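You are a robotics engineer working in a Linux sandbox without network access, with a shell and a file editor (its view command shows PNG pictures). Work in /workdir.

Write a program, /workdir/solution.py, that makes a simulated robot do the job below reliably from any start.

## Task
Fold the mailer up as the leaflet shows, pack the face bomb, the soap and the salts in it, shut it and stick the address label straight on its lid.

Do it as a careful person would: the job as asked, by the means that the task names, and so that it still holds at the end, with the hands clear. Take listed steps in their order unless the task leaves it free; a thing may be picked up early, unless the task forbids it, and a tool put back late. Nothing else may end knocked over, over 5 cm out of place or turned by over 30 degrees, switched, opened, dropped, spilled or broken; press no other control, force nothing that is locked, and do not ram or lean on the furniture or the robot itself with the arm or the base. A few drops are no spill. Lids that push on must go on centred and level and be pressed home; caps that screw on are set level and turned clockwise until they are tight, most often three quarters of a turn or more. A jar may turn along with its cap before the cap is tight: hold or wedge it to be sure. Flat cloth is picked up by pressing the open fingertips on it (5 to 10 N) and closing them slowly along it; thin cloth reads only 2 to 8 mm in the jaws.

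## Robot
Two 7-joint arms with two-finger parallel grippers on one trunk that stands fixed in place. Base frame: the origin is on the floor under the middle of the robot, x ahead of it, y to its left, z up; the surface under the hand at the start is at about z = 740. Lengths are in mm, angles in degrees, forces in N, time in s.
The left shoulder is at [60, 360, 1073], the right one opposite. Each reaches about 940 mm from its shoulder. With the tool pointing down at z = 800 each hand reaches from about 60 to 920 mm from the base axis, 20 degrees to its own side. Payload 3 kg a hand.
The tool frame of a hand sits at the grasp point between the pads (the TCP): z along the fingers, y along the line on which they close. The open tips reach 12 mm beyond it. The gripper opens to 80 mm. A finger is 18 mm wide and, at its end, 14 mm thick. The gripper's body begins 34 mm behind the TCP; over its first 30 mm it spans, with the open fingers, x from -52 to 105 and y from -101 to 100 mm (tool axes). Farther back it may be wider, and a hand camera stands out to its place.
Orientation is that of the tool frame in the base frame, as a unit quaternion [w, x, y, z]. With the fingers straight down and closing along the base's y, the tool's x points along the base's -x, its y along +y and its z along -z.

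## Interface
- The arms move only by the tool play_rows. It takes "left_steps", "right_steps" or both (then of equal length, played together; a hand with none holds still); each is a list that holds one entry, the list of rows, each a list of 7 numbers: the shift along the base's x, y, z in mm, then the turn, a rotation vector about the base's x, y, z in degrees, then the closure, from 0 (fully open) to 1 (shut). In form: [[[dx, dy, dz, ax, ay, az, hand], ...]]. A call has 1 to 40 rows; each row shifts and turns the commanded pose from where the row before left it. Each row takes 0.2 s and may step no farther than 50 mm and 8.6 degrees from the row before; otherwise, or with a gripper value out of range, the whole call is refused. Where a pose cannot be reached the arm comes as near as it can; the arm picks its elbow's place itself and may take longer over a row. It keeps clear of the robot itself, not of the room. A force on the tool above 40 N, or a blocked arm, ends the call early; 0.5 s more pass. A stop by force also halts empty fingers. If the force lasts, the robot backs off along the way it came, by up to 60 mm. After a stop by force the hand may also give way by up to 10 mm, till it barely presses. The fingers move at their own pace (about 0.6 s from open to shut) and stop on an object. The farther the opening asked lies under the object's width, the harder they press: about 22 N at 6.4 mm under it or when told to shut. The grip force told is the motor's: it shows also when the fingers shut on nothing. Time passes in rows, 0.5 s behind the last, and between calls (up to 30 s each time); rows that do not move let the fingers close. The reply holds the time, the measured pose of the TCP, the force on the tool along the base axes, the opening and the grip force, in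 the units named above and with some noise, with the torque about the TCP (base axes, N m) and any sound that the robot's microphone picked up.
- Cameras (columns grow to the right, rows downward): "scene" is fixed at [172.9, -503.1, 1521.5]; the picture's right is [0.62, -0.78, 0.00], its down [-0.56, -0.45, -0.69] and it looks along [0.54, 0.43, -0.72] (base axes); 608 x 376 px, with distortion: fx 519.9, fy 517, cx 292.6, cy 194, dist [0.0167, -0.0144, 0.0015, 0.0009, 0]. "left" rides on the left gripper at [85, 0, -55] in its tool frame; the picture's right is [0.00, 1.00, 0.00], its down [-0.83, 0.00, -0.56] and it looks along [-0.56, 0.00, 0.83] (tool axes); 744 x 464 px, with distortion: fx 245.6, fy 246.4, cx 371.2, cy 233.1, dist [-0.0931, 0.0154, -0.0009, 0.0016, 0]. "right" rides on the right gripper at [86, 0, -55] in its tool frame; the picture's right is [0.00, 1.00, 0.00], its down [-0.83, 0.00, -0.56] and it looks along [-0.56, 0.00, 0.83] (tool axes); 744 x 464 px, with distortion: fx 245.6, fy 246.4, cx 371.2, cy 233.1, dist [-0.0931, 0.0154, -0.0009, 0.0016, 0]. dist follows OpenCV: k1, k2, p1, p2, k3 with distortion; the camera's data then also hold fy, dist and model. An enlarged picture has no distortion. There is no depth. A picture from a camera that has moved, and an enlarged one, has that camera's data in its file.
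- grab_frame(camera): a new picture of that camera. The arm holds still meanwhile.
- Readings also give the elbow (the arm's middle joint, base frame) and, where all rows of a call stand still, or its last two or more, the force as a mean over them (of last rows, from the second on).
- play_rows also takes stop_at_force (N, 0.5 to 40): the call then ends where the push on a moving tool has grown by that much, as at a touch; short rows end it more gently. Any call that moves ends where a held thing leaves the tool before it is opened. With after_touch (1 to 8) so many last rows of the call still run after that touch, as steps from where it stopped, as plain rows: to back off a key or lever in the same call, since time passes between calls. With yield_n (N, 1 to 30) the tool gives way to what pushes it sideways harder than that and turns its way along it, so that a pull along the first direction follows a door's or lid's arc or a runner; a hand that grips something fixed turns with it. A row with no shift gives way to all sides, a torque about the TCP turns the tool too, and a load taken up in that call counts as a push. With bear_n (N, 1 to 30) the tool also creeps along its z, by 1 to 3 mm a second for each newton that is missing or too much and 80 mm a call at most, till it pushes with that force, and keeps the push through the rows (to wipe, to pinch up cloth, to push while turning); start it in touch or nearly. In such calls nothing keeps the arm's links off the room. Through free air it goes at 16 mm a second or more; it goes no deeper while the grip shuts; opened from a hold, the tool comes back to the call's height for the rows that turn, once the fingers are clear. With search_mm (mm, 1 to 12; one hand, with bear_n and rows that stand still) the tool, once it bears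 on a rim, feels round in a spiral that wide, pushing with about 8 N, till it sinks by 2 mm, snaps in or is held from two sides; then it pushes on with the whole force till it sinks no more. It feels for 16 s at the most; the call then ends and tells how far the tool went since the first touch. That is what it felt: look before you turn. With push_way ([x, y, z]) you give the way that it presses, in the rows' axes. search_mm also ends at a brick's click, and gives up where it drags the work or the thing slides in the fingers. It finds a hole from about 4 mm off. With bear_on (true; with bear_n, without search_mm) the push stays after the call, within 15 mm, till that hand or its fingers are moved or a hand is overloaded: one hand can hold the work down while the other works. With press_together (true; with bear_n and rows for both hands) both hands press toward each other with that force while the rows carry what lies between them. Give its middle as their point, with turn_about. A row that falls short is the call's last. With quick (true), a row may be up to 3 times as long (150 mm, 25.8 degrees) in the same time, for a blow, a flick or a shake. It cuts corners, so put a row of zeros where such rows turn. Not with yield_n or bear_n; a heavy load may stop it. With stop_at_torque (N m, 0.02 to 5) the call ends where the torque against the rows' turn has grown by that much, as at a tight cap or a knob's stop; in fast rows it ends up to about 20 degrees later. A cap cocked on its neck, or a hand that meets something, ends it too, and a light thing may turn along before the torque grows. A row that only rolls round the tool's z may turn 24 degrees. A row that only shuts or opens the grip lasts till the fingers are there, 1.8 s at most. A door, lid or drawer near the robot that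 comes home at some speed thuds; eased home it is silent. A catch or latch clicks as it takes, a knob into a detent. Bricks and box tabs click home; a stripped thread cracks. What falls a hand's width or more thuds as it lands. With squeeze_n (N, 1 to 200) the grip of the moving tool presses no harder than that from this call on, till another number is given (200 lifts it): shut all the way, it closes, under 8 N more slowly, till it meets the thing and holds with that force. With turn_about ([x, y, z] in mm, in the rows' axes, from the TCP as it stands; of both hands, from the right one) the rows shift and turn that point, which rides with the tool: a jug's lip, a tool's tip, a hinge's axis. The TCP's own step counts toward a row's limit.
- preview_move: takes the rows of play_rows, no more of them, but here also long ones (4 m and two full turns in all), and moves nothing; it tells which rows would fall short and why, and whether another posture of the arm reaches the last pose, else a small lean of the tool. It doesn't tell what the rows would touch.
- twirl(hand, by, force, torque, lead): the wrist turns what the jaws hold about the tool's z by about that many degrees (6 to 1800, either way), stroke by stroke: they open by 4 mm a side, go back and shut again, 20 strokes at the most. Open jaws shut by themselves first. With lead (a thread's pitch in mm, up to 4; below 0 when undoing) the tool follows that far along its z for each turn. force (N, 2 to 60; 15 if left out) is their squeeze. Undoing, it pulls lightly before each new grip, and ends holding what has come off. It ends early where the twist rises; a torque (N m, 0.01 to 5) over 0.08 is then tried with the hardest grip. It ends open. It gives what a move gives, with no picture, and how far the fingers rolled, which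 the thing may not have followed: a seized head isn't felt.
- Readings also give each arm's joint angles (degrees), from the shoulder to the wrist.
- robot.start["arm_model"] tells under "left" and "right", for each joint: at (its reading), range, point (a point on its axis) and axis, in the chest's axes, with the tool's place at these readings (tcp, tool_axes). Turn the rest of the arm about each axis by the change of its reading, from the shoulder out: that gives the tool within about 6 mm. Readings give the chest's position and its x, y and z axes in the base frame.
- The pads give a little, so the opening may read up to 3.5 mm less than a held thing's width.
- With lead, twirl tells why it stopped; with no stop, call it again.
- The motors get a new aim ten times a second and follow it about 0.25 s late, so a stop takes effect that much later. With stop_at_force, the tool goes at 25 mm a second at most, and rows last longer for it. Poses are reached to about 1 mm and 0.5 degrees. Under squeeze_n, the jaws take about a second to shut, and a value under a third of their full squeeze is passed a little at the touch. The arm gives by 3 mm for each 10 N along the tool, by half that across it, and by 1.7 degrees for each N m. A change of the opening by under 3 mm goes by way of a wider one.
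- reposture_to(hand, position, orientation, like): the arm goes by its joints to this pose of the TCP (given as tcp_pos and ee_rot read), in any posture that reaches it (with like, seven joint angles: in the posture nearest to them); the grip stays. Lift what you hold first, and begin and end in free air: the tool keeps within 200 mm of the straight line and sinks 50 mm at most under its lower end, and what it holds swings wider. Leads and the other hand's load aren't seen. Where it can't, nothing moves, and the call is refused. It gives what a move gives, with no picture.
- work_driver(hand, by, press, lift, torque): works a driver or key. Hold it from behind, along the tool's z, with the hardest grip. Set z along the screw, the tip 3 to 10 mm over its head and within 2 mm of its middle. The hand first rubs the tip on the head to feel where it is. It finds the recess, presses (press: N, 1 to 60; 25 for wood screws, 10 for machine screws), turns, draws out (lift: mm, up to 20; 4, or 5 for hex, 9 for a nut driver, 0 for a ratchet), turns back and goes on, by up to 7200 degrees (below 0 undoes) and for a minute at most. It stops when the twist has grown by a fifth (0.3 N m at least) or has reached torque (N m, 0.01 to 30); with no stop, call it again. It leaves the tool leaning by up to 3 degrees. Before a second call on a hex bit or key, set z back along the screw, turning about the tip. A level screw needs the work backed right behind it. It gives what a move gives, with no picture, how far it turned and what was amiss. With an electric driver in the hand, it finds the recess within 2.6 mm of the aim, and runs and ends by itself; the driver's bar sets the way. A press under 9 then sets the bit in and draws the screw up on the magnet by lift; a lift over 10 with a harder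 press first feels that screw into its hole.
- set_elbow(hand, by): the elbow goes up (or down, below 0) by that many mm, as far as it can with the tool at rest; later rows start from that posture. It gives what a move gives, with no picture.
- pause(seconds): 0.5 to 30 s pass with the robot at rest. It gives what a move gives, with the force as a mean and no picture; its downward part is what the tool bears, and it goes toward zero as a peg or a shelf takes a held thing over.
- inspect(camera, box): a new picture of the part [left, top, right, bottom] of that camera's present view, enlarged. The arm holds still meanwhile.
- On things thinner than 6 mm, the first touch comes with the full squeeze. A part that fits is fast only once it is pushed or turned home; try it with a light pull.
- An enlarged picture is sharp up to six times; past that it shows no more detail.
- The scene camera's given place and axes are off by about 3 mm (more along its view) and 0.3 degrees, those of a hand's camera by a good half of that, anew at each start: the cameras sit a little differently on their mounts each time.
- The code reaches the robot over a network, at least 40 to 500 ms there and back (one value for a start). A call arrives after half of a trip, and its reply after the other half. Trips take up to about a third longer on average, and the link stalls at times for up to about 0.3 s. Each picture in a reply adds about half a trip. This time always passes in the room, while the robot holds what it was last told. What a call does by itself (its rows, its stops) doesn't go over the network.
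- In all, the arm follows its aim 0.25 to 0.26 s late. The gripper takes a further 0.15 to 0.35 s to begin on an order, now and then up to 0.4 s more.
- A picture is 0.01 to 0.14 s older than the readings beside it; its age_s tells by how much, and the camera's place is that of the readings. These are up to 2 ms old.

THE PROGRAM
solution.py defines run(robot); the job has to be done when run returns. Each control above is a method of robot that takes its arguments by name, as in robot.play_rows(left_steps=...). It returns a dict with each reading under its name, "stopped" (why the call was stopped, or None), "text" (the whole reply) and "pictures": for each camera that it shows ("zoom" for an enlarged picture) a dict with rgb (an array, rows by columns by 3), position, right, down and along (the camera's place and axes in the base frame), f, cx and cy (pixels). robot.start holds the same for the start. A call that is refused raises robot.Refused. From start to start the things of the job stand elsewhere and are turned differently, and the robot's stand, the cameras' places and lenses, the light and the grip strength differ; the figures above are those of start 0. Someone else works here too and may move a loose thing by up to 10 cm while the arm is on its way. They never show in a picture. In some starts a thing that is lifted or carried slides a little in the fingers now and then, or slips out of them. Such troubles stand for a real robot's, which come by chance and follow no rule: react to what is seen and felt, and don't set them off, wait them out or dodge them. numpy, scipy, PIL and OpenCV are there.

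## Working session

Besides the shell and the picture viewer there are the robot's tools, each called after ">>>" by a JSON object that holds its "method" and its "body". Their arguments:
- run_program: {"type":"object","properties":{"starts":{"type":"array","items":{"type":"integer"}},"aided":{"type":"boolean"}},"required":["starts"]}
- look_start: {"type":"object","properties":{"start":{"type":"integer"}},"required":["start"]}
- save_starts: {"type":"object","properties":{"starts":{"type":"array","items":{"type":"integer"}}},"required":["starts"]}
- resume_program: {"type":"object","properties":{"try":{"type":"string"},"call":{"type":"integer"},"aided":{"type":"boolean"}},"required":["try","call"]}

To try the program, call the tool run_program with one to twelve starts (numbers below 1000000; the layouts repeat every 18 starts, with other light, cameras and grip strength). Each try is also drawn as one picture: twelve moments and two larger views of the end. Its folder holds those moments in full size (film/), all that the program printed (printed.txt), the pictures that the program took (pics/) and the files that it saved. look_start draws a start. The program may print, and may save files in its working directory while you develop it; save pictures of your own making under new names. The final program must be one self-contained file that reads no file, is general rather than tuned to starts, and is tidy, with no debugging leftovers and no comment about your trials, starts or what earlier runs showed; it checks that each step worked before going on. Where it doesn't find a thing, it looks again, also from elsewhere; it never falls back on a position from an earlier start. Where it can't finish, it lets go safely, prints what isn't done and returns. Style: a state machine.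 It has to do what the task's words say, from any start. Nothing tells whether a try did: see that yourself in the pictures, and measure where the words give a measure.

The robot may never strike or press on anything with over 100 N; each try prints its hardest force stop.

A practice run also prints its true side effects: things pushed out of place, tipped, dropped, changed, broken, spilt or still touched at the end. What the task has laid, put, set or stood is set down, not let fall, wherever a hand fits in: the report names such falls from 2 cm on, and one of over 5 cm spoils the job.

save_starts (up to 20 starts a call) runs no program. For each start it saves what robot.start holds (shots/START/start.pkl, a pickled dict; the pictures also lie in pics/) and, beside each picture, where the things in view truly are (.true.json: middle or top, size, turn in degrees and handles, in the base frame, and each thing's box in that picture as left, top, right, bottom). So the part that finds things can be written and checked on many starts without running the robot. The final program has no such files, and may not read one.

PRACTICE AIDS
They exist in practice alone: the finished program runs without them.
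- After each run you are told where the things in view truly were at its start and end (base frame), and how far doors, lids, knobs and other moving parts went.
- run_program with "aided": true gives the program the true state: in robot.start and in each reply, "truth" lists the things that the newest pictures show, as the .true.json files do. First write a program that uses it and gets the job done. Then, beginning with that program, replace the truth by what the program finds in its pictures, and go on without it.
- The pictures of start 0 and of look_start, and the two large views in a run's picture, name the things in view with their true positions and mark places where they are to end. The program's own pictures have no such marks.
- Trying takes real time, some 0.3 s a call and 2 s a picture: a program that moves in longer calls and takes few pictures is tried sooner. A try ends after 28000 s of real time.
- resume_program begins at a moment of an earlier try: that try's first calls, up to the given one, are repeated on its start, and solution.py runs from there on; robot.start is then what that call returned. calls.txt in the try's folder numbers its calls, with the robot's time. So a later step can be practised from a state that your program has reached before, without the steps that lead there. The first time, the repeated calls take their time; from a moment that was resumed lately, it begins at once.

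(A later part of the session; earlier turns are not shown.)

```bash
cd /workdir && sed -n 561,1100p solution.py
```

```text
        self.aim = {hand: self.pose(hand) for hand in HANDS}
        self.mounts = {hand: np.zeros(6) for hand in HANDS}
        self.casts = {hand: [] for hand in HANDS}

    def pose(self, hand):
        w, x, y, z = self.reading[f"{hand}_ee_rot"]
        return Pose(vec(*self.reading[f"{hand}_tcp_pos"]), Rotation.from_quat([x, y, z, w]).as_matrix(),
                    self.reading[f"{hand}_width"])

    def force(self, hand):
        return vec(*self.reading.get(f"{hand}_mean force", self.reading[f"{hand}_force"]))

    def lag(self, hand):
        """How far the hand has fallen short of its commanded place."""
        return self.aim[hand].place - self.pose(hand).place

    def view(self, camera):
        picture = self.robot.grab_frame(camera=camera)["pictures"][camera]
        self.casts[camera].append(colour_cast(picture))
        return View(picture, self.mounts[camera], np.median(self.casts[camera], 0), map(self.pose, HANDS))

    def note(self, reply):
        self.reading = reply
        self.clicks += "".join(re.findall("heard:.*", reply["text"])).count("click")
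        return reply

    def pause(self, seconds):
        self.note(self.robot.pause(seconds=seconds))

    def adopt(self, hand):
        """The robot has made the measured pose the commanded one."""
        self.aim[hand] = self.pose(hand).grip(self.aim[hand].width)

    def rows(self, hand, way, speed, spin):
        """The pose at the end of each row of a way."""
        last, poses = self.aim[hand], []
        for goal in way:
            if not isinstance(goal, Pose):
                speed = goal
                continue
            shift, turn = goal.place - last.place, turn_between(last, goal)
            count = max(1, int(np.ceil(max(np.linalg.norm(shift) / speed, np.linalg.norm(turn) / spin) / 0.2)))
            poses += [Pose(last.place + shift * share, rot(turn, share) @ last.axes, goal.width)
                      for share in np.arange(1, count + 1) / count]
            last = goal
        return poses

    def steps(self, poses):
        """The robot's arguments for rows that end at these poses."""
        def step(a, b):
            return vec(*(b.place - a.place), *turn_between(a, b), np.clip(1 - b.width / 80, 0, 1)).tolist()

        return {f"{hand}_steps": [list(map(step, [self.aim[hand], *way], way))] for hand, way in poses.items()}

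    def move(self, hand, *way, **options):
        return self.move_both({hand: way}, **options)

    def move_both(self, ways, speed=240, spin=42, rest=0, patience=2.0, exact=True, **options):
        """Follow the ways together, then stand for `rest` rows. False if it ended early.

        After a jolt both hands take up their poses again and go on, as long as patience lasts.
        """
        rows = {hand: self.rows(hand, way, speed, spin) for hand, way in ways.items()}
        count, done = max(map(len, rows.values())) + rest, 0
        rows = {hand: way + way[-1:] * (count - len(way)) for hand, way in rows.items()}
        while done < count:
            part = {hand: way[done:done + 40] for hand, way in rows.items()}
            reply = self.note(self.robot.play_rows(**self.steps(part), **options))
            self.aim.update({hand: way[-1] for hand, way in part.items()})
            if reply["stopped"]:
                still = {hand: [self.aim[hand]] for hand in HANDS if hand not in ways}
                for hand in HANDS:
                    self.adopt(hand)
                if "as was asked" in reply["stopped"]:
                    return False
                row = re.search(r"row (\d+)", reply["stopped"])
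                patience -= 0.25 if "held thing" in reply["stopped"] else 1.5
                if not row or patience < 0:
                    raise Trouble(reply["stopped"])
                done = max(0, done + int(row[1]) - 3)
                if still:
                    self.move_both(still, speed=12, rest=1, patience=patience)
                self.move_both({hand: [rows[hand][done]] for hand in rows}, speed=30, patience=patience)
                continue
            short = [hand for hand in ways if f"{hand} hand out of reach" in reply["text"]]
            for hand in short:
                self.adopt(hand)
            if short and exact:
                raise Trouble(f"the {short[0]} hand cannot reach")
            if short:
                return False
            done += 40
        return True

    def press(self, hand, pose, force, brace=0):
        """Bear down at a pose, and lean sideways with `brace` against what the other hand will do."""
        self.move(hand, pose.up(4), 10, pose.up(-5), rest=2)
        for braced in (0, 1, 1, 1):
            excess = self.force(hand) - force * Z - braced * brace
            if braced and np.abs(excess).max() < 1.5:
                break
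            self.move(hand, 8, self.aim[hand].by(excess / STIFFNESS), rest=2)

    def slack(self, hand):
        """The pose at which a hand would bear no load."""
        return self.aim[hand].by(self.force(hand) / STIFFNESS)

    def ease(self, hand, *way):
        """Take the load off a hand slowly, then go on. A jolt takes the load off as well."""
        unloaded = self.pose(hand).grip(self.aim[hand].width)
        with suppress(Trouble):
            self.move(hand, 12, unloaded, unloaded.up(4), patience=0)
        self.move(hand, *way)

    def back_off(self, hand, keep_grip):
        """Get a hand clear of whatever it is at: back along its fingers, then up and aside."""
        self.adopt(hand)
        if self.reading[f"{hand}_finger_force"] > 5 and self.pose(hand).width > 1.5 and not keep_grip:
            self.move(hand, self.aim[hand].grip(min(self.pose(hand).width + 16, 80)), patience=5)
        pose = self.aim[hand]
        if pose.place[2] < TABLE + 220:
            back = pose.by(-45 * pose.axes[:, 2])
            self.move(hand, 15, self.slack(hand), 60, back, patience=5, exact=False)
            clear = self.aim[hand].by((0, -70 * SIDE[hand], TABLE + 240 - self.aim[hand].place[2]))
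            self.move(hand, 150, clear, patience=5, exact=False)

    def park(self, poses):
        """Take hands to poses beside the mailer, elbows out, so that the wrists stay well bent."""
        self.move_both({hand: [pose] for hand, pose in poses.items()}, exact=False)
        for hand, pose in poses.items():
            drift = np.abs(vec(*self.reading[f"{hand}_joint angles"]) - ELBOW_OUT)[[1, 4, 5]]
            if drift.max() > 9 or not np.allclose(self.aim[hand].place, pose.place):
                x, y, z, w = Rotation.from_matrix(pose.axes).as_quat().tolist()
                reply = self.note(self.robot.reposture_to(hand=hand, position=pose.place.tolist(),
                                                          orientation=[w, x, y, z], like=ELBOW_OUT))
                self.aim[hand] = pose
                if reply["stopped"]:
                    self.adopt(hand)
                    raise Trouble(reply["stopped"])


# ------------------------------------------------------------------------------ the workbench

BLANK_MIDDLE = (0, 45)
# What the mailer and the hands keep clear of: the tray, the feeder and the far part of the table.
TRAY_BORDER = borders(rectangle(-132, 132, -59, 59))
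OBSTACLE_BORDERS = (TRAY_BORDER, borders([(-30, -40), (30, -40), *FEEDER_OUTLINE[1:], FEEDER_OUTLINE[0]]),
                    borders(rectangle(868, 2000, -2000, 2000)))
OBSTACLE_HEIGHTS, MARGIN = (30, 80, 30), 18
# From where a hand looks at the mailer: u, v, z, head and pitch.
LOOKOUTS = ((150, -70, 230, -32, 12), (140, -30, 310, -40, 0))


class Bench:
    """What is known of the things on the table, which hand holds the mailer and which carries a thing."""

    def __init__(self, robot):
        self.arms = Arms(robot)
        self.mailer = self.feeder = self.tray = None
        self.goods = {}
        self.hold, self.way_out = None, []
        self.laden, self.taken_at = None, None

    def free_hands(self):
        return [hand for hand in HANDS if not self.hold or self.hold[0] != hand]

    def scan(self, wanted):
        """Look over the table, from ever more places, until all wanted things are found."""
        views = []
        for stage in (((600, 360), (600, 160)), ((480, 260),), ((720, 260),), ((520, 480),)):
            for x, y in stage:
                self.arms.move_both({hand: [ROOM(x, -SIDE[hand] * y, 300, 180, -15)] for hand in HANDS})
                views += map(self.arms.view, HANDS)
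            found = {name: find(views, looks) for name, looks in wanted.items()}
            if all(found.values()):
                return found, views
        raise Trouble("cannot find the " + ", ".join(name for name in found if not found[name]))

    def look_down(self, hand, looks, rough, head=180):
        """Find a thing exactly, with the camera as nearly above it as the arm reaches, or give None."""
        shoulder = vec(*SHOULDER[hand][:2])
        for _ in range(3):
            out = rough.origin[:2] - shoulder - 70 * vec(cos(head), sin(head))
            x, y = shoulder + unit(out) * min(np.linalg.norm(out), 740)
            height = 240 if rough.near(self.mailer.frame(), 260) else looks.height + 130
            self.arms.move(hand, ROOM(x, y, height, head, width=80))
            found = pinpoint(self.arms.view(hand), looks, rough)
            if not found or found.near(rough, 15, 10):
                return found
            rough = found
        return None

    def look(self, *names, likely=None):
        """Look at the mailer with the free hands, and measure its place and the named creases."""
        x, y, yaw = self.mailer.spot()
        spot = np.clip((x, y, wrap(yaw)), (490, -140, -112), (590, 90, -76))
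        for lookout in LOOKOUTS:
            self.arms.park({hand: Frame(*spot, SIDE[hand])(*lookout, width=0 if hand == self.laden else 80)
                            for hand in self.free_hands()})
            if self.measure(names, likely):
                return
        raise Trouble("cannot make out the mailer")

    def measure(self, names=(), likely=None):
        """Measure the mailer from where the hands are. False if the pictures do not show it well."""
        views = [self.arms.view(hand) for hand in HANDS]
        found = recognise(views, [self.mailer.changed(likely), self.mailer] if likely else [self.mailer], names)
        if share_found(views, found) < 0.4:
            return False
        found["back wall"] += found.pop("rock", 0)
        self.mailer = found
        return True

    def expect(self, angles, *others):
        """See how the creases stand that should have these angles by now, and some others."""
        self.look(*angles, *others, likely=angles)

    def gaps(self, points, spot):
        """For each obstacle, how far some points of the mailer would be from it, were the mailer at a spot."""
        frame = Frame(*spot)
        return [outside(border, obstacle.local(some @ frame.axes.T + frame.origin))
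                for obstacle, border, some in zip((self.tray, self.feeder, ROOM), OBSTACLE_BORDERS, points)]

    def crowding(self, poses=()):
        """A function of a spot (x, y, yaw): how much too near each obstacle would be.

        It counts the mailer itself and hands at these poses, which go along with the mailer.
        """
        rim = rim_points(self.mailer)[0]
        points = self.mailer.frame().local(np.vstack([rim, *(part for pose in poses for part in hand_parts(pose))]))
        low = [points[points[:, 2] < height] for height in OBSTACLE_HEIGHTS]
        low = [some[np.unique(some[:, :2] // 8, axis=0, return_index=True)[1]] for some in low]
        return lambda spot: vec(*(np.linalg.norm(np.maximum(MARGIN - gap, 0), 6) for gap in self.gaps(low, spot)))

    def better_spot(self, hand, poses):
        """A spot in front of the robot with room and reach for a hand's poses; None if this one will do."""
        crowding, here, frame = self.crowding(poses), self.mailer.spot(), self.mailer.frame()

        def stretch(spot):
            wrists = (moved(pose, frame, Frame(*spot)).point(WRIST) for pose in poses)
            return max([0, *(np.linalg.norm(wrist - SHOULDER[hand]) - REACH for wrist in wrists)])

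        def drawbacks(spot):
            x, y, yaw = spot
            nearness = np.maximum(235 - vec(*self.gaps(np.zeros((2, 3)), spot)), 0)
            return [*crowding(spot) / 2, *nearness / 15, stretch(spot) / 2,
                    (x - 545) / 10, y / 35, (yaw + 92 - 0.06 * y) / 3]

        fits = [least_squares(drawbacks, (545, y, yaw)) for y in (-100, 1, 100) for yaw in (-110, -90)]
        best = min(fits, key=lambda fit: fit.cost).x
        best[2] = here[2] + wrap(best[2] - here[2])
        cramped = crowding(here).max() > crowding(best).max() + 8 or stretch(here) > stretch(best) + 8
        return best if cramped or np.any(np.abs(best - here) > (12, 20, 4)) else None

    def route(self, goal):
        """Spots that lead the mailer to a goal, clear of the obstacles."""
        crowding, here = self.crowding(), self.mailer.spot()
        straight = np.linspace(here, goal, int(abs(goal[2] - here[2]) / 6) + 5)

        def spots(between):
            return np.vstack([here, between.reshape(-1, 3), goal])

        def drawbacks(between):
            way = spots(between)
            middles = [(*Frame(*spot).point(*BLANK_MIDDLE)[:2], 8 * spot[2]) for spot in way]
            nearness = [np.hypot(crowding(0.6 * a + 0.4 * b), crowding(b)) for a, b in zip(way, way[1:])]
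            return np.c_[np.diff(middles, axis=0) / 3, nearness].ravel()

        count = len(straight) - 2
        linked = np.kron(np.eye(count + 1, count) + np.eye(count + 1, count, -1), np.ones((6, 3)))
        return spots(least_squares(drawbacks, straight[1:-1].ravel(), jac_sparsity=linked, max_nfev=30).x)

    def pinch(self, hand, wall, poses=()):
        """Hold the mailer by its front wall or this hand's side wall, where there is room for the poses."""
        anew = self.hold != (hand, wall)
        if anew:
            self.take_hold(hand, wall)
        goal = self.better_spot(OTHER[hand], poses)
        if goal is not None:
            self.carry(goal)
        if anew or goal is not None:
            self.look()

    def take_hold(self, hand, wall):
        if self.hold:
            self.let_go()
            self.look()
        frame = self.mailer.frame(hand)
        if wall == "front":
            grasp = frame(62, self.mailer.point("front wall", 0, -99)[1], 36, 2, 26, -4, 34)
            way = [frame(190, -70, 130, -20, 20, width=34), frame(65, -72, 100, 0, 26, -4, 34), grasp.up(40)]
        else:
            grasp = frame(95, -30, 38, -90, 25, width=44)
            way = [frame(190, -25, 120, -70, 20, width=44), grasp.up(45)]
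        self.arms.move(hand, *way, 100, grasp, grasp.grip(0), 10, grasp.grip(0).up(-2), rest=2, squeeze_n=FULL_SQUEEZE)
        self.hold, self.way_out = (hand, wall), [grasp, *way[::-1]]
        self.check_hold()

    def carry(self, goal):
        frame = self.mailer.frame()
        way = [moved(self.way_out[0].grip(0), frame, Frame(*spot)) for spot in self.route(goal)]
        self.arms.move(self.hold[0], 40, *(pose.up(2) for pose in way), 10, way[-1].up(-2), spin=15, rest=2)
        self.way_out = [moved(pose, frame, Frame(*goal)) for pose in self.way_out]
        self.mailer.update(zip(SPOT, goal))
        self.check_hold()

    def check_hold(self):
        hand, wall = self.hold
        if not 1.5 < self.arms.pose(hand).width < (6 if wall == "front" else 13):
            raise Trouble(f"the {hand} hand has no hold on the mailer")
        if self.arms.force(hand)[2] > 15:
            raise Trouble(f"the mailer has slid in the {hand} hand")

    def let_go(self):
        """End the hold on the mailer."""
        if self.hold:
            hand, (grasp, above, *away) = self.hold[0], self.way_out
            slack = self.arms.slack(hand)
            self.hold = None
            self.arms.move(hand, 10, slack, slack.grip(grasp.width),
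                           100, above.by(slack.place - grasp.place), 240, *away)

    def pick(self, hand, squeeze=FULL_SQUEEZE):
        self.laden, self.taken_at = hand, self.arms.aim[hand].grip(0)
        self.arms.move(hand, self.taken_at, rest=1, squeeze_n=squeeze)

    def set_down(self, pose):
        """Lower the carried thing toward a pose until it bears, and open the jaws a little."""
        arms, hand = self.arms, self.laden
        arms.move(hand, 15, pose.up(-2), stop_at_force=3)
        self.laden = None
        arms.move(hand, arms.aim[hand].grip(arms.pose(hand).width + 8), rest=1)

    def put_back(self):
        """Return the carried thing to where it was taken."""
        if hand := self.laden:
            self.arms.move(hand, self.taken_at.up(120), 80, self.taken_at.up(35))
            self.set_down(self.taken_at)
            self.arms.back_off(hand, False)


def moved(pose, old, new):
    """A pose that goes along when one frame is moved onto another."""
    return pose.turned(old.origin, Z, new.yaw - old.yaw).by(new.origin - old.origin)


# ------------------------------------------------------------------------------ laying out the blank

def survey(job):
    """Find all things, and correct the hand cameras' mounts on the flat blank."""
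    arms = job.arms
    found, views = job.scan({"blank": BLANK, "label": FEEDER, **GOODS})
    blank, job.feeder, job.goods = found.pop("blank"), found.pop("label"), found
    first, middle, last = (frame.origin[:2] for frame in job.goods.values())
    job.tray = Frame(*(first + middle + last) / 3, bearing(*(last - first)))
    x, y, _ = blank.point(*BLANK_MIDDLE)
    for head in (170, 90, 10):
        arms.move_both({hand: [ROOM(min(x, 620) + 40 * cos(head), y - 170 * SIDE[hand], 150, -SIDE[hand] * head)]
                        for hand in HANDS})
        views += map(arms.view, HANDS)
    rough = Mailer(x=blank.origin[0], y=blank.origin[1], yaw=blank.yaw)
    job.mailer = refine(views, refine(views, rough, list(rough)), list(rough), [arms.mounts[hand] for hand in HANDS])
    if min(share_found([view], job.mailer) for view in views[-8:]) < 0.6:
        raise Trouble("the blank does not look as expected")


def drag_blank(job, route):
    """Slide the flat blank along a route, under the fingertips of both hands."""
    arms, force = job.arms, 8
    leftward = 90 - route[[0, -1], 2].mean()

    def on_blank(hand, spot):
        head, pitch, at = (leftward, 8, TOE) if hand == L else (leftward + 180, -14, HEEL)
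        u, v = BLANK_MIDDLE + 98 * vec(cos(head), sin(head))
        return Frame(*spot)(u, v, CARD - depth[hand], head, pitch, at=at)

    depth = dict.fromkeys(HANDS, force / STIFFNESS[2])
    first = {hand: on_blank(hand, route[0]) for hand in HANDS}
    arms.move_both({hand: [ROOM(*first[hand].place[:2], 130, -90 * SIDE[hand]).by(-60 * SIDE[hand] * Y),
                           first[hand].up(90)] for hand in HANDS})
    arms.move_both({hand: [first[hand].up(14), 30, first[hand].up(7), 8, first[hand]] for hand in HANDS}, rest=2)
    if share_found([arms.view(hand) for hand in HANDS], job.mailer) < 0.4:
        raise Trouble("the blank has been moved", "survey")
    spots = [spot for a, b in zip(route, route[1:])
             for spot in np.linspace(a, b, int(np.abs((b - a) / (7, 7, 3)).max()) + 2)[1:]]
    for k in range(0, len(spots), 6):
        for hand in HANDS:
            depth[hand] += (force - arms.force(hand)[2]) / STIFFNESS[2] / 2
        arms.move_both({hand: [on_blank(hand, spot) for spot in spots[k:k + 6]] for hand in HANDS}, patience=4)
    arms.move_both({hand: [15, arms.slack(hand).up(3), 240, arms.aim[hand].by((0, -60 * SIDE[hand], 150))]
                    for hand in HANDS})
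    job.mailer.update(zip(SPOT, route[-1]))
    if not job.measure():
        raise Trouble("the blank is not where it was slid to", "survey")


def behind_far_edge(frame, v=250, z=90):
    return frame(50, v + 19, max(z - 30, 8), pitch=8, at=TOE)


def spot_for_blank(job):
    """A better spot for the flat blank, where its far edge is in reach, or None."""
    return job.better_spot(R, [behind_far_edge(job.mailer.frame())])


def place_blank(job):
    """Bring the flat blank to a good spot, turning it as far at a time as the arms allow."""
    for _ in range(8):
        goal = spot_for_blank(job)
        if goal is None:
            return
        route = job.route(goal)
        drag_blank(job, route[np.abs(route[:, 2] - route[0, 2]) < 100])
    raise Trouble("the blank does not follow the hands")


# ------------------------------------------------------------------------------ folding

def require(job, name, least, most=180, back_to=None):
    if not least <= job.mailer[name] <= most:
        raise Trouble(f"the {name} stands at {job.mailer[name]:.0f} degrees", back_to)


def lift_front_edge(job):
    """Raise the blank's front edge by friction on the shut fingers of the right hand.

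    The hand rolls as it rises, so that more of the finger overlaps the edge. Gives the pose on
    the edge as a function of the wall's angle and the hand's lean.
    """
    arms, frame, push = job.arms, job.mailer.frame(), 7.5

    def on_edge(angle, inward, lean=0):
        v = 54 + (58 - inward) * cos(angle) + 1.5 * sin(angle)
        z = 1.5 + (58 - inward * min(1, angle / 30)) * sin(angle) - 1.5 * cos(angle)
        head, roll = np.interp(z, (12, 26), (83, 90)), min(23, 1.75 * z)
        return frame(18, -v, z + 0.5, head, -lean, -roll, at=(8.7, -FINGER, 12.2))

    start, inward, outward = on_edge(0, -5), 1.5, frame.shift(0, -1)
    arms.move(R, 120, start.up(50), start.up(6), 20, start.up(3), 4, start.up(1.5), rest=2)
    lag = arms.lag(R)[2]
    arms.move(R, 4, start.up(lag), on_edge(0, inward).up(lag), rest=2)
    while (force := arms.force(R) @ outward) < push - 1.5:
        inward += (push - force) / 3
        if inward > 10:
            raise Trouble("the fingers do not meet the blank's edge")
        arms.move(R, 4, on_edge(0, inward).up(lag), rest=2)

    def arc(angle, lean=0):
        pose = on_edge(angle, np.interp(angle, (0, 20, 44), (2.5, 3, 1.5)), lean)
        return pose.by(outward * (force / 3 - inward)).up(lag)

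    arms.move(R, 40, *map(arc, (2, 4, 7, 10, 13, 16, 20, 23.5, 26.5)), rest=2)
    if arms.force(R) @ outward < 1.5:
        raise Trouble("the blank's edge has slipped off the fingers")
    return arc


def pin_behind_front_wall(job):
    """The left hand pins the base, the right one gets ready. Gives the left hand's way out."""
    arms, frame = job.arms, job.mailer.frame()
    pin = frame(-10, 26, 3.3, 90, 26, width=70, at=TOE)
    arms.move_both({L: [frame(-100, 0, 200, 180, width=70), pin.up(100), pin.up(10)],
                    R: [frame(120, -140, 160, 80)]})
    arms.press(L, pin, 24, frame.shift(0, 4.5))
    return [pin.up(80), frame(-100, 0, 180, 170, width=70)]


def crease_front_wall(job):
    """Lift the front edge so high that the wall keeps a bend."""
    job.look("front wall")
    if job.mailer["front wall"] > 5:
        return
    if spot_for_blank(job) is not None:
        raise Trouble("the blank is off its spot", "place blank")
    arms, frame = job.arms, job.mailer.frame()
    way_out = pin_behind_front_wall(job)
    lift_front_edge(job)
    arms.pause(3)
    arms.move(R, 30, arms.aim[R].by(frame.shift(0, -14)), 240, frame(140, -130, 170, 60))
    arms.ease(L, *way_out)
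    job.expect({"front wall": 9})
    require(job, "front wall", 5)


def fold_front_wall(job):
    """Bend the front wall over until it stays upright."""
    arms, frame = job.arms, job.mailer.frame()

    def on_wall(angle, radius, roll=0, gap=1.5):
        v, z = 54 + radius * cos(angle) + gap * sin(angle), 1.5 + radius * sin(angle) - gap * cos(angle)
        return frame(18, -v, z, 90, -np.interp(angle, (95, 145), (34, 47)), -roll, at=(8.7, -FINGER, 12.2))

    def push(*way):
        arms.move(R, *way, rest=2)
        if arms.force(R) @ outward < 1:
            raise Trouble("the front wall has slipped off the fingers")

    outward, angle, way_out = frame.shift(0, -1), job.mailer["front wall"], pin_behind_front_wall(job)
    if angle < 22:
        arc, slack = lift_front_edge(job), 0
        for stage in ((30, 6), (34, 13), (38, 20), (44, 28)):
            slack += (arms.force(R) @ outward - 7) / 3.5
            push(40, arc(*stage).by(outward * min(slack, 4)))
        arms.move(R, 30, on_wall(55, 50, 10, 2.5))
    else:
        under = on_wall(min(angle, 70) - 12, 54, gap=4)
        arms.move(R, under.by(25 * outward).up(50), 80, under.by(12 * outward), 40, under)
    push(60, *(on_wall(angle, 49) for angle in range(65, 146, 10)), 20, on_wall(149, 50))
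    arms.pause(20)
    arms.move(R, 80, *(on_wall(angle, 52) for angle in (130, 110, 90, 70)), frame(32, -110, 90, 90, -25),
              240, frame(140, -130, 170, 60))
    arms.ease(L, *way_out)
    job.expect({"front wall": 87, "left front ear": -11, "right front ear": -11})
    require(job, "front wall", 80)


def crease_back_wall(job):
    """The right hand pins the back wall, the left one tips the base up against it."""
    if job.mailer["back wall"] > 12:
        return
    job.pinch(L, "front", [behind_far_edge(job.mailer.frame())])
    arms, frame = job.arms, job.mailer.frame()
    level = arms.aim[L]

    def tipped(angle, pose=level):
        return pose.turned(frame.point(0, 54, CARD / 2), frame.shift(-1, 0), angle)

    pin, aside = frame(55, 80, 3.3, 90, 24, width=40, at=TOE), frame(150, 60, 190, 30, 20, width=40)
    arms.move(R, aside, pin.up(60), 100, pin.up(10))
    arms.press(R, pin, 22)
    arms.move(L, 60, *map(tipped, range(5, 56, 5)), rest=2)
    arms.pause(8)
    arms.move(L, 60, *map(tipped, range(49, 23, -5)))
    # The lid now outweighs the rest, so the blank stays tipped.
    job.way_out = [tipped(24, pose) for pose in job.way_out]
    arms.ease(R, 60, pin.up(40), 240, pin.up(110), aside)
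    job.let_go()
    job.expect({"rock": 24, "back wall": 0})
    require(job, "back wall", 12)
```

```bash
cd /workdir && sed -n 1101,1640p solution.py
```

```text
def fold_back_wall(job):
    """The left hand pins the left side, the right one carries the lid over and leans on it."""
    require(job, "back wall", 12, back_to="back crease")
    arms, frame = job.arms, job.mailer.frame()

    def behind(angle, radius, pitch, drop=0, u=0):
        v, z = 54 + radius * cos(angle) + 1.5 * sin(angle), 1.5 + radius * sin(angle) - 1.5 * cos(angle)
        return frame(u, v, z - drop, pitch=pitch, at=TOE)

    _, v, z = job.mailer.point("flap", 0, 268)
    pin = job.mailer.frame(L)(182, 0, 3.3, 0, 16, width=66, at=TOE)
    arms.move_both({L: [pin.up(100), pin.up(40), 40, pin.up(10)], R: [frame(200, min(v, 150) + 40, 220, -70)]})
    arms.press(L, pin, 27)
    way_out = [frame(0, 12, 76, pitch=-42), frame(10, 62, 88, pitch=-45), frame(110, 95, 90, pitch=-45),
               frame(190, 90, 115, pitch=-40)]
    if job.mailer["back wall"] < 65:
        arc = [behind(angle, 213, np.interp(angle, (30, 50), (8, 0)), np.interp(angle, (35, 60), (24, 14)),
                      65 - angle / 2)
               for angle in np.linspace(bearing(v - 54, z) + 8, 90, 8)]
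        beyond = behind_far_edge(frame, v, z)
        arms.move(R, beyond.up(55), beyond, 40, beyond.by(frame.shift(0, -16)),
                  60, *arc, 120, *(behind(angle, 198, 90 - angle) for angle in (100, 110, 122)))
    else:
        arms.move(R, *way_out[:1:-1], 60, way_out[1])
    arms.move(R, 80, behind(120, 88, -38), 50, behind(130, 88, -35), behind(140, 88, -30),
              20, behind(151, 88, -28), rest=2)
    arms.pause(20)
    arms.move(R, 120, *way_out)
    arms.ease(L, pin.up(90))
    job.expect({"back wall": 87, "rock": 0, "lid": 13, "flap": 2, "left back ear": -8, "right back ear": -8})
    require(job, "back wall", 80)


# For each angle of a back ear: the hand's head, pitch, roll and opening.
BACK_EAR = {-8: (0, 31, -5, 80), 10: (-8, 31, -3, 70), 30: (-20, 31, 0, 56), 50: (-38, 30, 6, 42),
            70: (-62, 28, 12, 36), 90: (-86, 28, 9, 36), 110: (-91, 28, 4, 30), 130: (-90, 30, 3, 20),
            142: (-90, 31, 4, 20), 154: (-89, 32, 5, 20)}
FRONT_EAR = ((134, -76, 22, -90, 0, 0), (137, -56, 22, -80, 0, 4), (135, -44, 22, -75, 3, 8),
             (128, -30, 22, -70, 8, 12), (117, -20, 23, -70, 10, 14), (103, -16, 24, -75, 11, 14),
             (88, -18, 25, -82, 10, 14), (74, -29, 26, -90, 6, 14))


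def back_ear_way(mailer, hand):
    """Where one finger of the open hand hooks behind a back ear, and the way on which it takes it round."""
    frame, hinge = mailer.frame(hand), mailer.point("back wall", 0, 88)[1]

    def on_ear(angle, head, pitch, roll, width):
        u, v = 95 + 43 * cos(angle) + 1.5 * sin(angle), hinge - 43 * sin(angle) + 1.5 * cos(angle)
        return frame(u, v, np.interp(angle, (0, 50), (39, 36)), head, pitch, roll, width, (-8.7, -width / 2, 12.2))

    way = [on_ear(angle, *hold) for angle, hold in BACK_EAR.items()]
    start = way[0].by(frame.shift(2, 5 - 0.8 * min(mailer[f"{hand} back ear"], 0)))
    return [start.by(frame.shift(14, 0, 35)), start, *way]


def fold_ears(job, hand):
    """Turn both ears of one side in over the base."""
    job.pinch(OTHER[hand], "front", back_ear_way(job.mailer, hand))
    arms, frame = job.arms, job.mailer.frame(hand)
    back, front = f"{hand} back ear", f"{hand} front ear"
    if job.mailer[back] < 82:
        way = back_ear_way(job.mailer, hand)
        arms.move(hand, way[0].by(frame.shift(31, 0, 40)), 100, way[0], 60, *way[1:])
        arms.pause(8)
        arms.move(hand, 80, *way[-2:6:-1], way[7].by(frame.shift(15, -5, 40)), 240, frame(150, -30, 100, -90, 10))
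    if min(job.mailer[back], job.mailer[front]) < 82:
        way = [frame(*pose) for pose in FRONT_EAR]
        start = way[0].by(frame.shift(0, 0.8 * min(job.mailer[front], -12)))
        arms.move(hand, start.up(65), 100, start, 60, *way[1:], rest=20)
        arms.move(hand, 80, *way[-2:2:-1], frame(135, -25, 85), 240, frame(180, -40, 130, -70))
    job.expect({"back wall": 74, back: 88, front: 92}, "lid")
    require(job, back, 78)
    require(job, front, 78)


def side_panels(hand):
    return [f"{hand} {part}" for part in ("outer wall", "wall top", "inner wall")]


def square_back_wall(job, hand):
    """Pull the back wall upright by pressing down on its ear."""
    arms, frame = job.arms, job.mailer.frame(hand)
    arms.move(hand, frame(150, -25, 110, -90, 20), frame(97, 30, 80, -95, 30), 40, frame(97, 32, 62, -95, 30),
              15, frame(97, 26, 55, -95, 31), frame(96, 18, 49, -95, 33), frame(96, 14, 45, -95, 33))
    arms.pause(10)
    arms.move(hand, 30, frame(96, 14, 62, -95, 33), 240, frame(95, 0, 80, -95, 33), frame(150, -25, 100))
    job.expect({"back wall": 86}, "lid")


def beside_side(mailer, hand, u=230):
    return mailer.frame(hand)(u, -4, 63, 0, 21, at=HEEL)


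def raise_side(job, hand):
    """The holder tilts the mailer, the other hand goes under the side's edge and keeps it up."""
    arms, frame, holder = job.arms, job.mailer.frame(hand), OTHER[hand]
    level, panels, height = arms.aim[holder], side_panels(hand), 86

    def edge_height():
        return job.mailer.point(panels[-1], 219 * frame.side, 0)[2]

    def tilted(pose, share):
        pose = pose.turned(frame.point(-100, 0), frame.shift(0, -frame.side), 12 * share)
        return pose.up(22 * share)

    def holding(share):
        return tilted(level.turned(frame.point(0, -54), frame.axes[:, 0], 4 * share), share)

    def under_edge(share):
        u, _, z = np.abs(frame.local(tilted(frame(98.2, 0, 1.5, at=(0, 0, 0)), share).place))
        return beside_side(job.mailer, hand, u + np.sqrt(121 ** 2 - (height - z) ** 2) - 11)

    shares = np.linspace(0, np.clip(1.02 - edge_height() / height, 0, 1), 16)
    arms.move(hand, beside_side(job.mailer, hand).up(50))
    arms.move_both({holder: map(holding, shares), hand: [beside_side(job.mailer, hand)]})
    arms.move(hand, 40, under_edge(shares[-1]), rest=2)
    lowered = arms.move_both({holder: map(holding, shares[::-1]), hand: map(under_edge, shares[::-1])},
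                             rest=2, stop_at_force=16)
    if not lowered:
        raise Trouble(f"the mailer has slid in the {holder} hand")
    job.check_hold()
    if not job.measure(panels, dict(zip(panels, (35, 10, 10)))) or edge_height() < 65:
        raise Trouble(f"the {hand} side has not stayed up")


def rolling_way(mailer, hand):
    """The way on which the back of a finger stands a side up and rolls it over, ending astride it."""
    frame, back = mailer.frame(hand), (0, 30 + FINGER, 12.2)

    def on_wall(angle, head, pitch, roll, at, width=0):
        u, z = 98.2 + 105 * cos(angle) + 1.5 * sin(angle), 1.5 + 105 * sin(angle) - 1.5 * cos(angle)
        return frame(u, -10, z, head, pitch, roll, width, at)

    leaning = on_wall(60, -84, 15, 26, (0, FINGER, 12.2))
    return [on_wall(46, -10, 24, 5, HEEL), on_wall(49, -35, 24, 15, (-8.7, 7, 12.2)),
            on_wall(54, -60, 18, 24, (-8.7, FINGER, 12.2)), leaning, leaning.grip(60),
            on_wall(82, -88, 15, 20, back, 60), on_wall(92, -90, 15, 16, back, 60),
            *(frame(u, -10, z, -90, 15, roll, 60, back) for u, z, roll in ((78, 102, 12), (60, 91, 6), (50, 77, 0))),
            frame(93, -5, 60, -90, 10, width=60), frame(93, -2, 45, -90, 8, width=60),
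            frame(94.5, 4, 24, -90, 6, width=60)]


def latch(job, hand):
    """Squeeze the rolled wall and bear down on it until its tabs click, then press it home with the palm."""
    arms, astride = job.arms, job.arms.aim[hand].grip(30)
    arms.clicks = 0
    for squeeze in (18, 22, 14, 18):
        arms.move(hand, *map(astride.grip, (36, 18, 0)), rest=5, squeeze_n=squeeze)
        for _ in range(3):
            arms.move(hand, 8, arms.aim[hand].up((arms.force(hand)[2] - 26) / STIFFNESS[2]), rest=6)
        arms.move(hand, arms.aim[hand].grip(30), 12, astride, squeeze_n=FULL_SQUEEZE)
        if arms.clicks:
            arms.move(hand, 10, astride.up(-16), rest=8)
            arms.move(hand, 15, astride)
            return
    raise Trouble(f"the tabs of the {hand} wall have not clicked")


def fold_side_wall(job, hand):
    """Stand the outer wall up, roll the inner wall over the ears and latch it."""
    arms, panels = job.arms, side_panels(hand)
    job.pinch(OTHER[hand], "front", [beside_side(job.mailer, hand), *rolling_way(job.mailer, hand)])
    if sum(job.mailer[name] for name in panels) < 90:
        if job.mailer["back wall"] < 85:
            square_back_wall(job, hand)
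        raise_side(job, hand)
    frame, way = job.mailer.frame(hand), rolling_way(job.mailer, hand)
    arms.move(hand, 60, *way[:-3], 40, *way[-3:])
    job.mailer.update(dict.fromkeys([*panels, f"{hand} back ear", f"{hand} front ear"], 90))
    latch(job, hand)
    arms.move(hand, 80, frame(95, -15, 100, -90, 10, width=30), 240, frame(170, -40, 140, -70))
    job.look("back wall", panels[0], "lid")
    require(job, panels[0], 82)


# ------------------------------------------------------------------------------ packing

# How a good is gripped (its width, how high over its foot, how far off its middle), and the
# hand's place and lean when it sets the good down in the mailer.
Packing = namedtuple("Packing", "width height off u v pitch roll")
PACKING = {"face bomb": Packing(46, 4, 0, -46, 12, 8, 12), "soap": Packing(44, 6, 0, 45, 18, 12, -12),
           "salts": Packing(40, 12, 10, -1, -14, 0, 0)}
INSIDE = rectangle(-88, 88, -52, 52)


def open_lid(job):
    """Bend the lid back, so that a hand fits into the mailer."""
    job.pinch(L, "front")
    frame = job.mailer.frame()
    job.arms.move(R, frame(170, -20, 150, -80, 25), frame(70, 5, 140, -90, 30),
                  80, frame(70, 125, 140, -90, 30), rest=10)
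    job.arms.move(R, frame(70, 10, 130, -90, 30), frame(200, -20, 160))
    job.expect({"lid": -13})
    require(job, "lid", -45, -4)


def find_good(job, name):
    """Where one of the goods lies now, with the left hand above it."""
    good = job.look_down(L, GOODS[name], job.goods[name])
    if not good:
        job.goods.update(job.scan({name: GOODS[name]})[0])
        raise Trouble(f"the {name} has moved")
    job.goods[name] = good
    return good


def best_grasp(job, name):
    """The grasp on a good that keeps the hand most clear of the mailer, the other goods and the tray's rim."""
    good, how = job.goods[name], PACKING[name]
    in_tray = outside(TRAY_BORDER, job.tray.local(good.origin)) < 0
    neighbours = [(job.mailer.frame(), BORDERS[0], LID_TOP + 6)]
    neighbours += [(job.goods[other], borders(GOODS[other].patches[0][0]), 30) for other in GOODS if other != name]

    def grasp(head):
        return Frame(*good.origin[:2], head)(how.off, 0, 4 * in_tray + how.height, 0, how.pitch, width=how.width + 18)

    def drawback(head):
        points = np.vstack(hand_parts(grasp(head)))
        *gaps, rim = (outside(border, frame.local(points[points[:, 2] < TABLE + height]))
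                      for frame, border, height in [*neighbours, (job.tray, TRAY_BORDER, 20)])
        astride_rim = max(rim.max() + 8 if in_tray else -rim.min(), 0)
        return sum(max(10 - gap.min(), 0) for gap in gaps) + astride_rim / 4 + abs(head - 180) / 30

    return grasp(min(range(90, 256, 15), key=drawback) if GOODS[name].period == 1 else 160 + wrap(good.yaw - 70, 180))


def pack(job, name):
    """Take one of the goods from wherever it lies and set it down in the mailer."""
    def check_grip():
        if arms.pose(L).width < 10:
            job.laden = None
        if not 15 < arms.pose(L).width < how.width + 4:
            raise Trouble(f"the {name} does not sit in the jaws")

    job.let_go()
    job.put_back()
    job.look()
    arms, frame, how = job.arms, job.mailer.frame(), PACKING[name]
    arms.move(R, frame(280, -40, 200, -25, width=80))
    good = find_good(job, name)
    if outside(borders(INSIDE), frame.local(good.origin)) < 0:
        return
    grasp = best_grasp(job, name)
    arms.move(L, grasp.up(70), 100, grasp.up(28))
    view = arms.view(L)
    seen = pinpoint(view, with_side(view, GOODS[name], good), good)
    if not seen or not seen.near(good, 13):
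        raise Trouble(f"the {name} has been moved")
    arms.move(L, 25, grasp, stop_at_force=4)
    if arms.aim[L].place[2] > grasp.place[2] + 5:
        raise Trouble(f"the fingers do not get round the {name}")
    job.pick(L)
    check_grip()
    way_in = [frame(u, -20, 90, -90, how.pitch) for u in (-280, -160)]
    arms.move(L, 60, job.taken_at.up(20), 200, job.taken_at.up(80), *way_in)
    check_grip()
    if not job.measure():
        raise Trouble("the mailer has been moved")
    frame = job.mailer.frame()
    put = frame(how.u, how.v, CARD + how.height + how.width / 2 * sin(abs(how.roll)), -90, how.pitch, how.roll)
    arms.move(L, 200, frame(how.u / 2, -10, 90, -90, how.pitch),
              100, frame(0.8 * how.u, how.v, 60, -90, how.pitch, how.roll), 60, put.up(14))
    check_grip()
    job.set_down(put)
    free = arms.aim[L]
    arms.move(L, 40, free.by(frame.shift(-how.u / 10, -2, 22)),
              100, frame(0.6 * how.u, -10, 80, -90, how.pitch, width=free.width), 240, frame(-20, -20, 170, width=80))
    job.goods[name] = Frame(*frame.point(how.u, how.v + how.off)[:2], frame.yaw)
    view = arms.view(L)
    if not pinpoint(view, GOODS[name], job.goods[name]) or share_found([view], job.mailer) < 0.25:
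        raise Trouble(f"the {name} does not show in the mailer")


# ------------------------------------------------------------------------------ shutting

WING = ((119, 80, 120, 0, 28), (126, 55, 120, -15, 28), (125, 34, 120, -35, 28), (116, 22, 120, -50, 28),
        (105, 18, 120, -62, 28), (92, 20, 120, -72, 28), (82, 24, 120, -80, 28), (72, 33, 120, -86, 30),
        (68, 44, 120, -90, 31))


def fold_wing(job, hand):
    """Bend one of the lid's wings forward until it stays square."""
    job.pinch(OTHER[hand], "side")
    arms, frame, wing = job.arms, job.mailer.frame(hand), f"{hand} wing"
    aside, way = frame(200, 0, 150, -20, 28), [frame(*pose) for pose in WING]
    arms.move(hand, aside, frame(185, 108, 120, 0, 28), 100, frame(117, 108, 120, 0, 28), 60, *way, rest=25)
    arms.move(hand, 100, *way[-2:2:-1], frame(150, 10, 120, -40, 28), aside)
    job.expect({"lid": -3, wing: 91})
    require(job, wing, 85)


def fold_flap(job):
    """Start the flap's crease in the jaws, then buckle it forward with the palm."""
    job.pinch(L, "side", way_behind_lid(job.mailer.frame()))
    arms, frame = job.arms, job.mailer.frame()

    def palm(v, z, width=80):
        return frame(20, v, z - 35, 0, 20, width=width)

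    def holding(lid, flap, width=0):
        v, z = LID_HINGE + LID_LENGTH * vec(-sin(lid), cos(lid)) + (1, 0)
        return palm(v, z + 53.5, width).turned(frame.point(0, v, z), frame.shift(1, 0), lid + flap)

    arms.move(R, frame(170, 30, 260, 0, 20, width=80), holding(-5, 5, 80).up(60),
              100, holding(-5, 5, 80), holding(-5, 5), 50, holding(-20, 32), holding(-30, 55), rest=10)
    arms.move(R, 50, holding(-15, 26), holding(-15, 26, 80), 60, palm(84, 216), 20, palm(84, 208), palm(70, 198),
              40, palm(58, 180), palm(48, 164), rest=2)
    arms.move(R, 100, palm(58, 190), palm(50, 260), 240, frame(170, 30, 260, 0, 20))
    job.let_go()
    job.expect({"lid": -3, "flap": 48})
    require(job, "flap", 35)


def behind_lid(frame, gape):
    """The right hand with a finger at the back wall and its palm on the lid, which gapes by an angle."""
    roll, overhang, v = np.interp(gape, (0, 20, 48, 68), (0, 2, 18, 33)), 57, 56.5
    for _ in range(5):
        palm = (55.5 - v + overhang * cos(roll) - 46 * sin(roll)) * sin(gape) + 1.5
        z = LID_HINGE[1] + palm / cos(gape) - 46 * cos(roll) - overhang * sin(roll)
        v = 56.5 + np.clip(60 - z, 0, 35) * max(0, sin(19 - roll))
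    firm = np.interp(gape, (42, 68), (1, 0))
    return frame(35, v - 3 * firm, z - 5 * firm, 0, 0, roll, 60, (0, 30 + FINGER, 12.2))


def way_behind_lid(frame):
    return [behind_lid(frame, 68).by(frame.shift(*off)) for off in ((70, 15, 70), (0, 15, 0))]


# For each gape of the lid: the left fingers' angle and distance from its hinge, and their pitch.
TUCKING = {68: (56, 109, 15), 58: (46, 103, 18), 50: (36, 99, 20), 42: (27, 97, 22), 33: (18, 97, 24),
           25: (10, 98, 26), 18: (5, 101, 28)}
# The creases of the shut mailer, and the least angle at which a lid is seen whose flap is tucked in.
SHUT, TUCKED = {**dict.fromkeys(NAMES[1:], 90), "front wall": 86}, 70


def check_tucked(job, back_to=None):
    """See that the lid has not sprung open."""
    job.mailer.update(SHUT)
    job.look("lid")
    require(job, "lid", TUCKED, back_to=back_to)
    job.mailer.update(SHUT)


def shut_lid(job):
    """The left hand tucks the flap in. The right one backs the box and pushes the lid with its palm."""
    arms, frame = job.arms, job.mailer.frame()
    behind = partial(behind_lid, frame)
    if job.mailer["lid"] >= TUCKED:
        return

    def heel(v, z, pitch):
        return frame(-15, v, z, -90, pitch, width=76, at=HEEL)

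    def on_flap(angle, radius, pitch, gap=0):
        return heel(*LID_HINGE + (radius + gap) * vec(-cos(angle), sin(angle)), pitch)

    arms.move_both({L: [frame(-120, 0, 260, -110, 10, width=76), heel(50, 250, 5)],
                    R: [frame(200, 100, 150, 0, 10, width=60), way_behind_lid(frame)[0]]})
    if job.mailer["lid"] < 10:
        _, v, z = job.mailer.point("flap", 0, 263.5)
        arms.move(L, 60, heel(v + 19, z + 3, 5), heel(v + 5, z - 8, 5))
    arms.move(L, 60, on_flap(68, 116, 12), on_flap(*TUCKING[68]))
    arms.move(R, way_behind_lid(frame)[1], 30, behind(68))
    for gape, fingers in TUCKING.items():
        arms.move_both({L: [on_flap(*fingers)], R: [behind(gape)]}, speed=40, spin=15)
        if arms.force(R)[2] > 24:
            raise Trouble("the lid is stuck")
    arms.move(L, 30, heel(-70, 80, 28), 100, heel(-110, 90, 20), 240, frame(-170, -90, 150, -130, width=76))
    for gape in (12, 6, 3, 0, -2):
        arms.move(R, 15, behind(gape), rest=4)
        if arms.force(R)[2] > 28:
            break
    arms.move(R, 20, behind(8), behind(8).by(frame.shift(0, 5, 30)), 100, frame(60, 80, 160, 0, width=60))
    check_tucked(job)


def seat_lid(job):
    """Press the lid home."""
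    press_lid(job, R, [(0, -34)], 6, width=70)
    check_tucked(job, back_to="shut lid")


def press_lid(job, hand, spots, force, width):
    """Press on the shut lid with the flat of the fingertips, and feel that it is down."""
    arms, frame = job.arms, job.mailer.frame(hand)
    for u, v in spots:
        pose = frame(u, v, LID_TOP, width=width)
        arms.move(hand, pose.up(22))
        arms.move(hand, 25, pose.up(2), 10, pose.up(-12), stop_at_force=force)
        if arms.aim[hand].place[2] > pose.place[2] + 2:
            raise Trouble("the lid does not go down")
        arms.move(hand, *[arms.aim[hand].up(-1)] * 3, 80, pose.up(22))


# ------------------------------------------------------------------------------ the label

# The jaws hold the label this far from its middle, leaning by this much.
LABEL_GRIP, LABEL_LEAN = 30, 42
# The fingertips' ways, as v and z, that take the label off the feeder and roll it onto the lid.
PEELING = ((1, 82), (4, 90), (8, 98), (12, 108), (16, 118), (25, 135))
LAYING = ((-2, 64), (-2, 55), (-11, 45), (-18, 34), (-23, 23), (-26.5, 14))


def peel_label(job):
    """Peel the label off its feeder by the free end."""
    arms = job.arms
    label = job.look_down(R, FEEDER, job.feeder, head=-90)
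    if not label:
        job.feeder = job.scan({"label": FEEDER})[0]["label"]
        raise Trouble("the label's feeder has been moved")
    job.feeder = label

    def peeling(v, z, width=0, lean=LABEL_LEAN):
        return label(0, v - LABEL_GRIP, z, 0, 0, -lean, width)

    arms.move(R, peeling(-30, 150, 36, 20), peeling(-30, 85, 36), 40, peeling(0, 76, 36))
    job.pick(R, 10)
    arms.move(R, 15, *(peeling(*place) for place in PEELING), 40, peeling(30, 155))


def lay_label(job):
    """See how the label sits in the jaws, and roll it onto the lid from its far end."""
    job.look()
    arms, frame = job.arms, job.mailer.frame()
    way = [frame(0, v, LID_TOP + z, 0, 0, -LABEL_LEAN) for v, z in LAYING]
    aside, shown = frame(-140, 80, 250, 120, width=80), way[0].by(frame.shift(0, 18))
    arms.move_both({L: [aside, frame(0, 123, 244, 90, -10, width=80)],
                    R: [120, shown.by(frame.shift(40, -30, 30)), shown]}, rest=3)
    jaws = arms.pose(R)
    view = arms.view(L).onto(jaws.point(TIP + LABEL_GRIP * Z), jaws.axes @ rot(X, 90))
    slip = pinpoint(view, LABEL._replace(height=0), ROOM, 30)
    if not slip:
        job.laden = None
        raise Trouble("the label does not show in the jaws", "peel label")
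    astray = Frame(*frame.point(*slip.origin[:2])[:2], frame.yaw + slip.yaw)
    arms.move_both({L: [aside], R: [20, *(moved(pose, astray, frame) for pose in way)]})
    job.laden = None
    pin = job.mailer.frame(L)(8, 27, LID_TOP + 1, 45, 28, at=TOE)
    arms.move(L, pin.by(frame.shift(-110, 40, 70)), pin.by(frame.shift(-15, 10, 20)),
              60, pin.up(6), 10, pin.up(-3), rest=2)
    free = arms.aim[R].by(-6 * arms.aim[R].axes[:, 1]).grip(12)
    arms.move(R, 30, free, rest=4)
    arms.move(R, 10, free.by(frame.shift(0, -20)), 40, free.by(frame.shift(0, -35, 30)),
              240, frame(150, -100, 170, -10))
    arms.ease(L, pin.up(40), frame(-30, 0, 120))


def press_label(job):
    """Press the label down along its length, and see how it lies."""
    frame = job.mailer.frame()
    press_lid(job, L, [(0, v) for v in (34, 18, 2, -14, -30)], 5, width=8)
    job.arms.move(L, frame(0, 50, 190, width=80))
    view = job.arms.view(L)
    check_tucked(job)
    label = pinpoint(view, LABEL, job.mailer.frame(), 30)
    if not label or abs(wrap(label.yaw - job.mailer["yaw"])) > 6:
        print("Not done: the label does not lie straight on the lid")


# ------------------------------------------------------------------------------ the state machine

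# A step's action with its arguments, and the creases that a failed attempt may leave at any angle.
Step = namedtuple("Step", "action arguments creases", defaults=((), ()))
BACK = ("back wall", "rock", "lid", "flap")
STEPS = {"survey": Step(survey),
         "place blank": Step(place_blank),
         "front crease": Step(crease_front_wall, (), ["front wall"]),
         "front wall": Step(fold_front_wall, (), ["front wall"]),
         "back crease": Step(crease_back_wall, (), BACK),
         "back wall": Step(fold_back_wall, (), BACK),
         **{f"{hand} ears": Step(fold_ears, [hand], ["back wall", f"{hand} back ear", f"{hand} front ear"])
            for hand in (R, L)},
         **{f"{hand} wall": Step(fold_side_wall, [hand], ["back wall", "lid", *side_panels(hand)]) for hand in HANDS},
         "open lid": Step(open_lid, (), ["lid"]),
         **{name: Step(pack, [name]) for name in GOODS},
         **{f"{hand} wing": Step(fold_wing, [hand], ["lid", f"{hand} wing"]) for hand in HANDS},
         "flap": Step(fold_flap, (), ["lid", "flap"]),
         "shut lid": Step(shut_lid, (), ["lid", "flap"]),
         "seat lid": Step(seat_lid, (), ["lid"]),
         "peel label": Step(peel_label),
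         "lay label": Step(lay_label),
         "press label": Step(press_label)}
NEXT = dict(zip(STEPS, [*list(STEPS)[1:], "done"]))
MOST_FAILURES = 6


class Job(Bench):
    """Goes through the steps. After a failure it clears the hands, looks, and tries again."""

    def __init__(self, robot):
        super().__init__(robot)
        self.state = self.pending = "survey"
        self.failures = Counter()

    def work(self):
        while self.state not in ("done", "stopped"):
            self.state = self.step()

    def step(self):
        """Do what the present state asks for, and give the next one."""
        try:
            if self.state == "recover":
                self.clear_hands()
                if self.mailer:
                    self.look(*STEPS[self.pending].creases)
                return self.pending
            if self.state == "give up":
                names = list(STEPS)
                print("Not done:", ", ".join(names[names.index(self.pending):]))
                self.clear_hands()
                self.put_back()
                return "stopped"
            STEPS[self.state].action(self, *STEPS[self.state].arguments)
            return NEXT[self.state]
        except (Trouble, self.arms.robot.Refused) as trouble:
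            print(f"{self.state}: {trouble}")
            if self.state == "give up":
                return "stopped"
            if self.state in STEPS:
                self.pending = getattr(trouble, "back_to", None) or self.state
            self.failures[self.state] += 1
            return "recover" if self.failures[self.state] < MOST_FAILURES else "give up"

    def clear_hands(self):
        """Take the working hand away, then the one that holds the mailer."""
        for hand in self.free_hands():
            self.arms.back_off(hand, hand == self.laden)
        self.let_go()


def run(robot):
    Job(robot).work()
```

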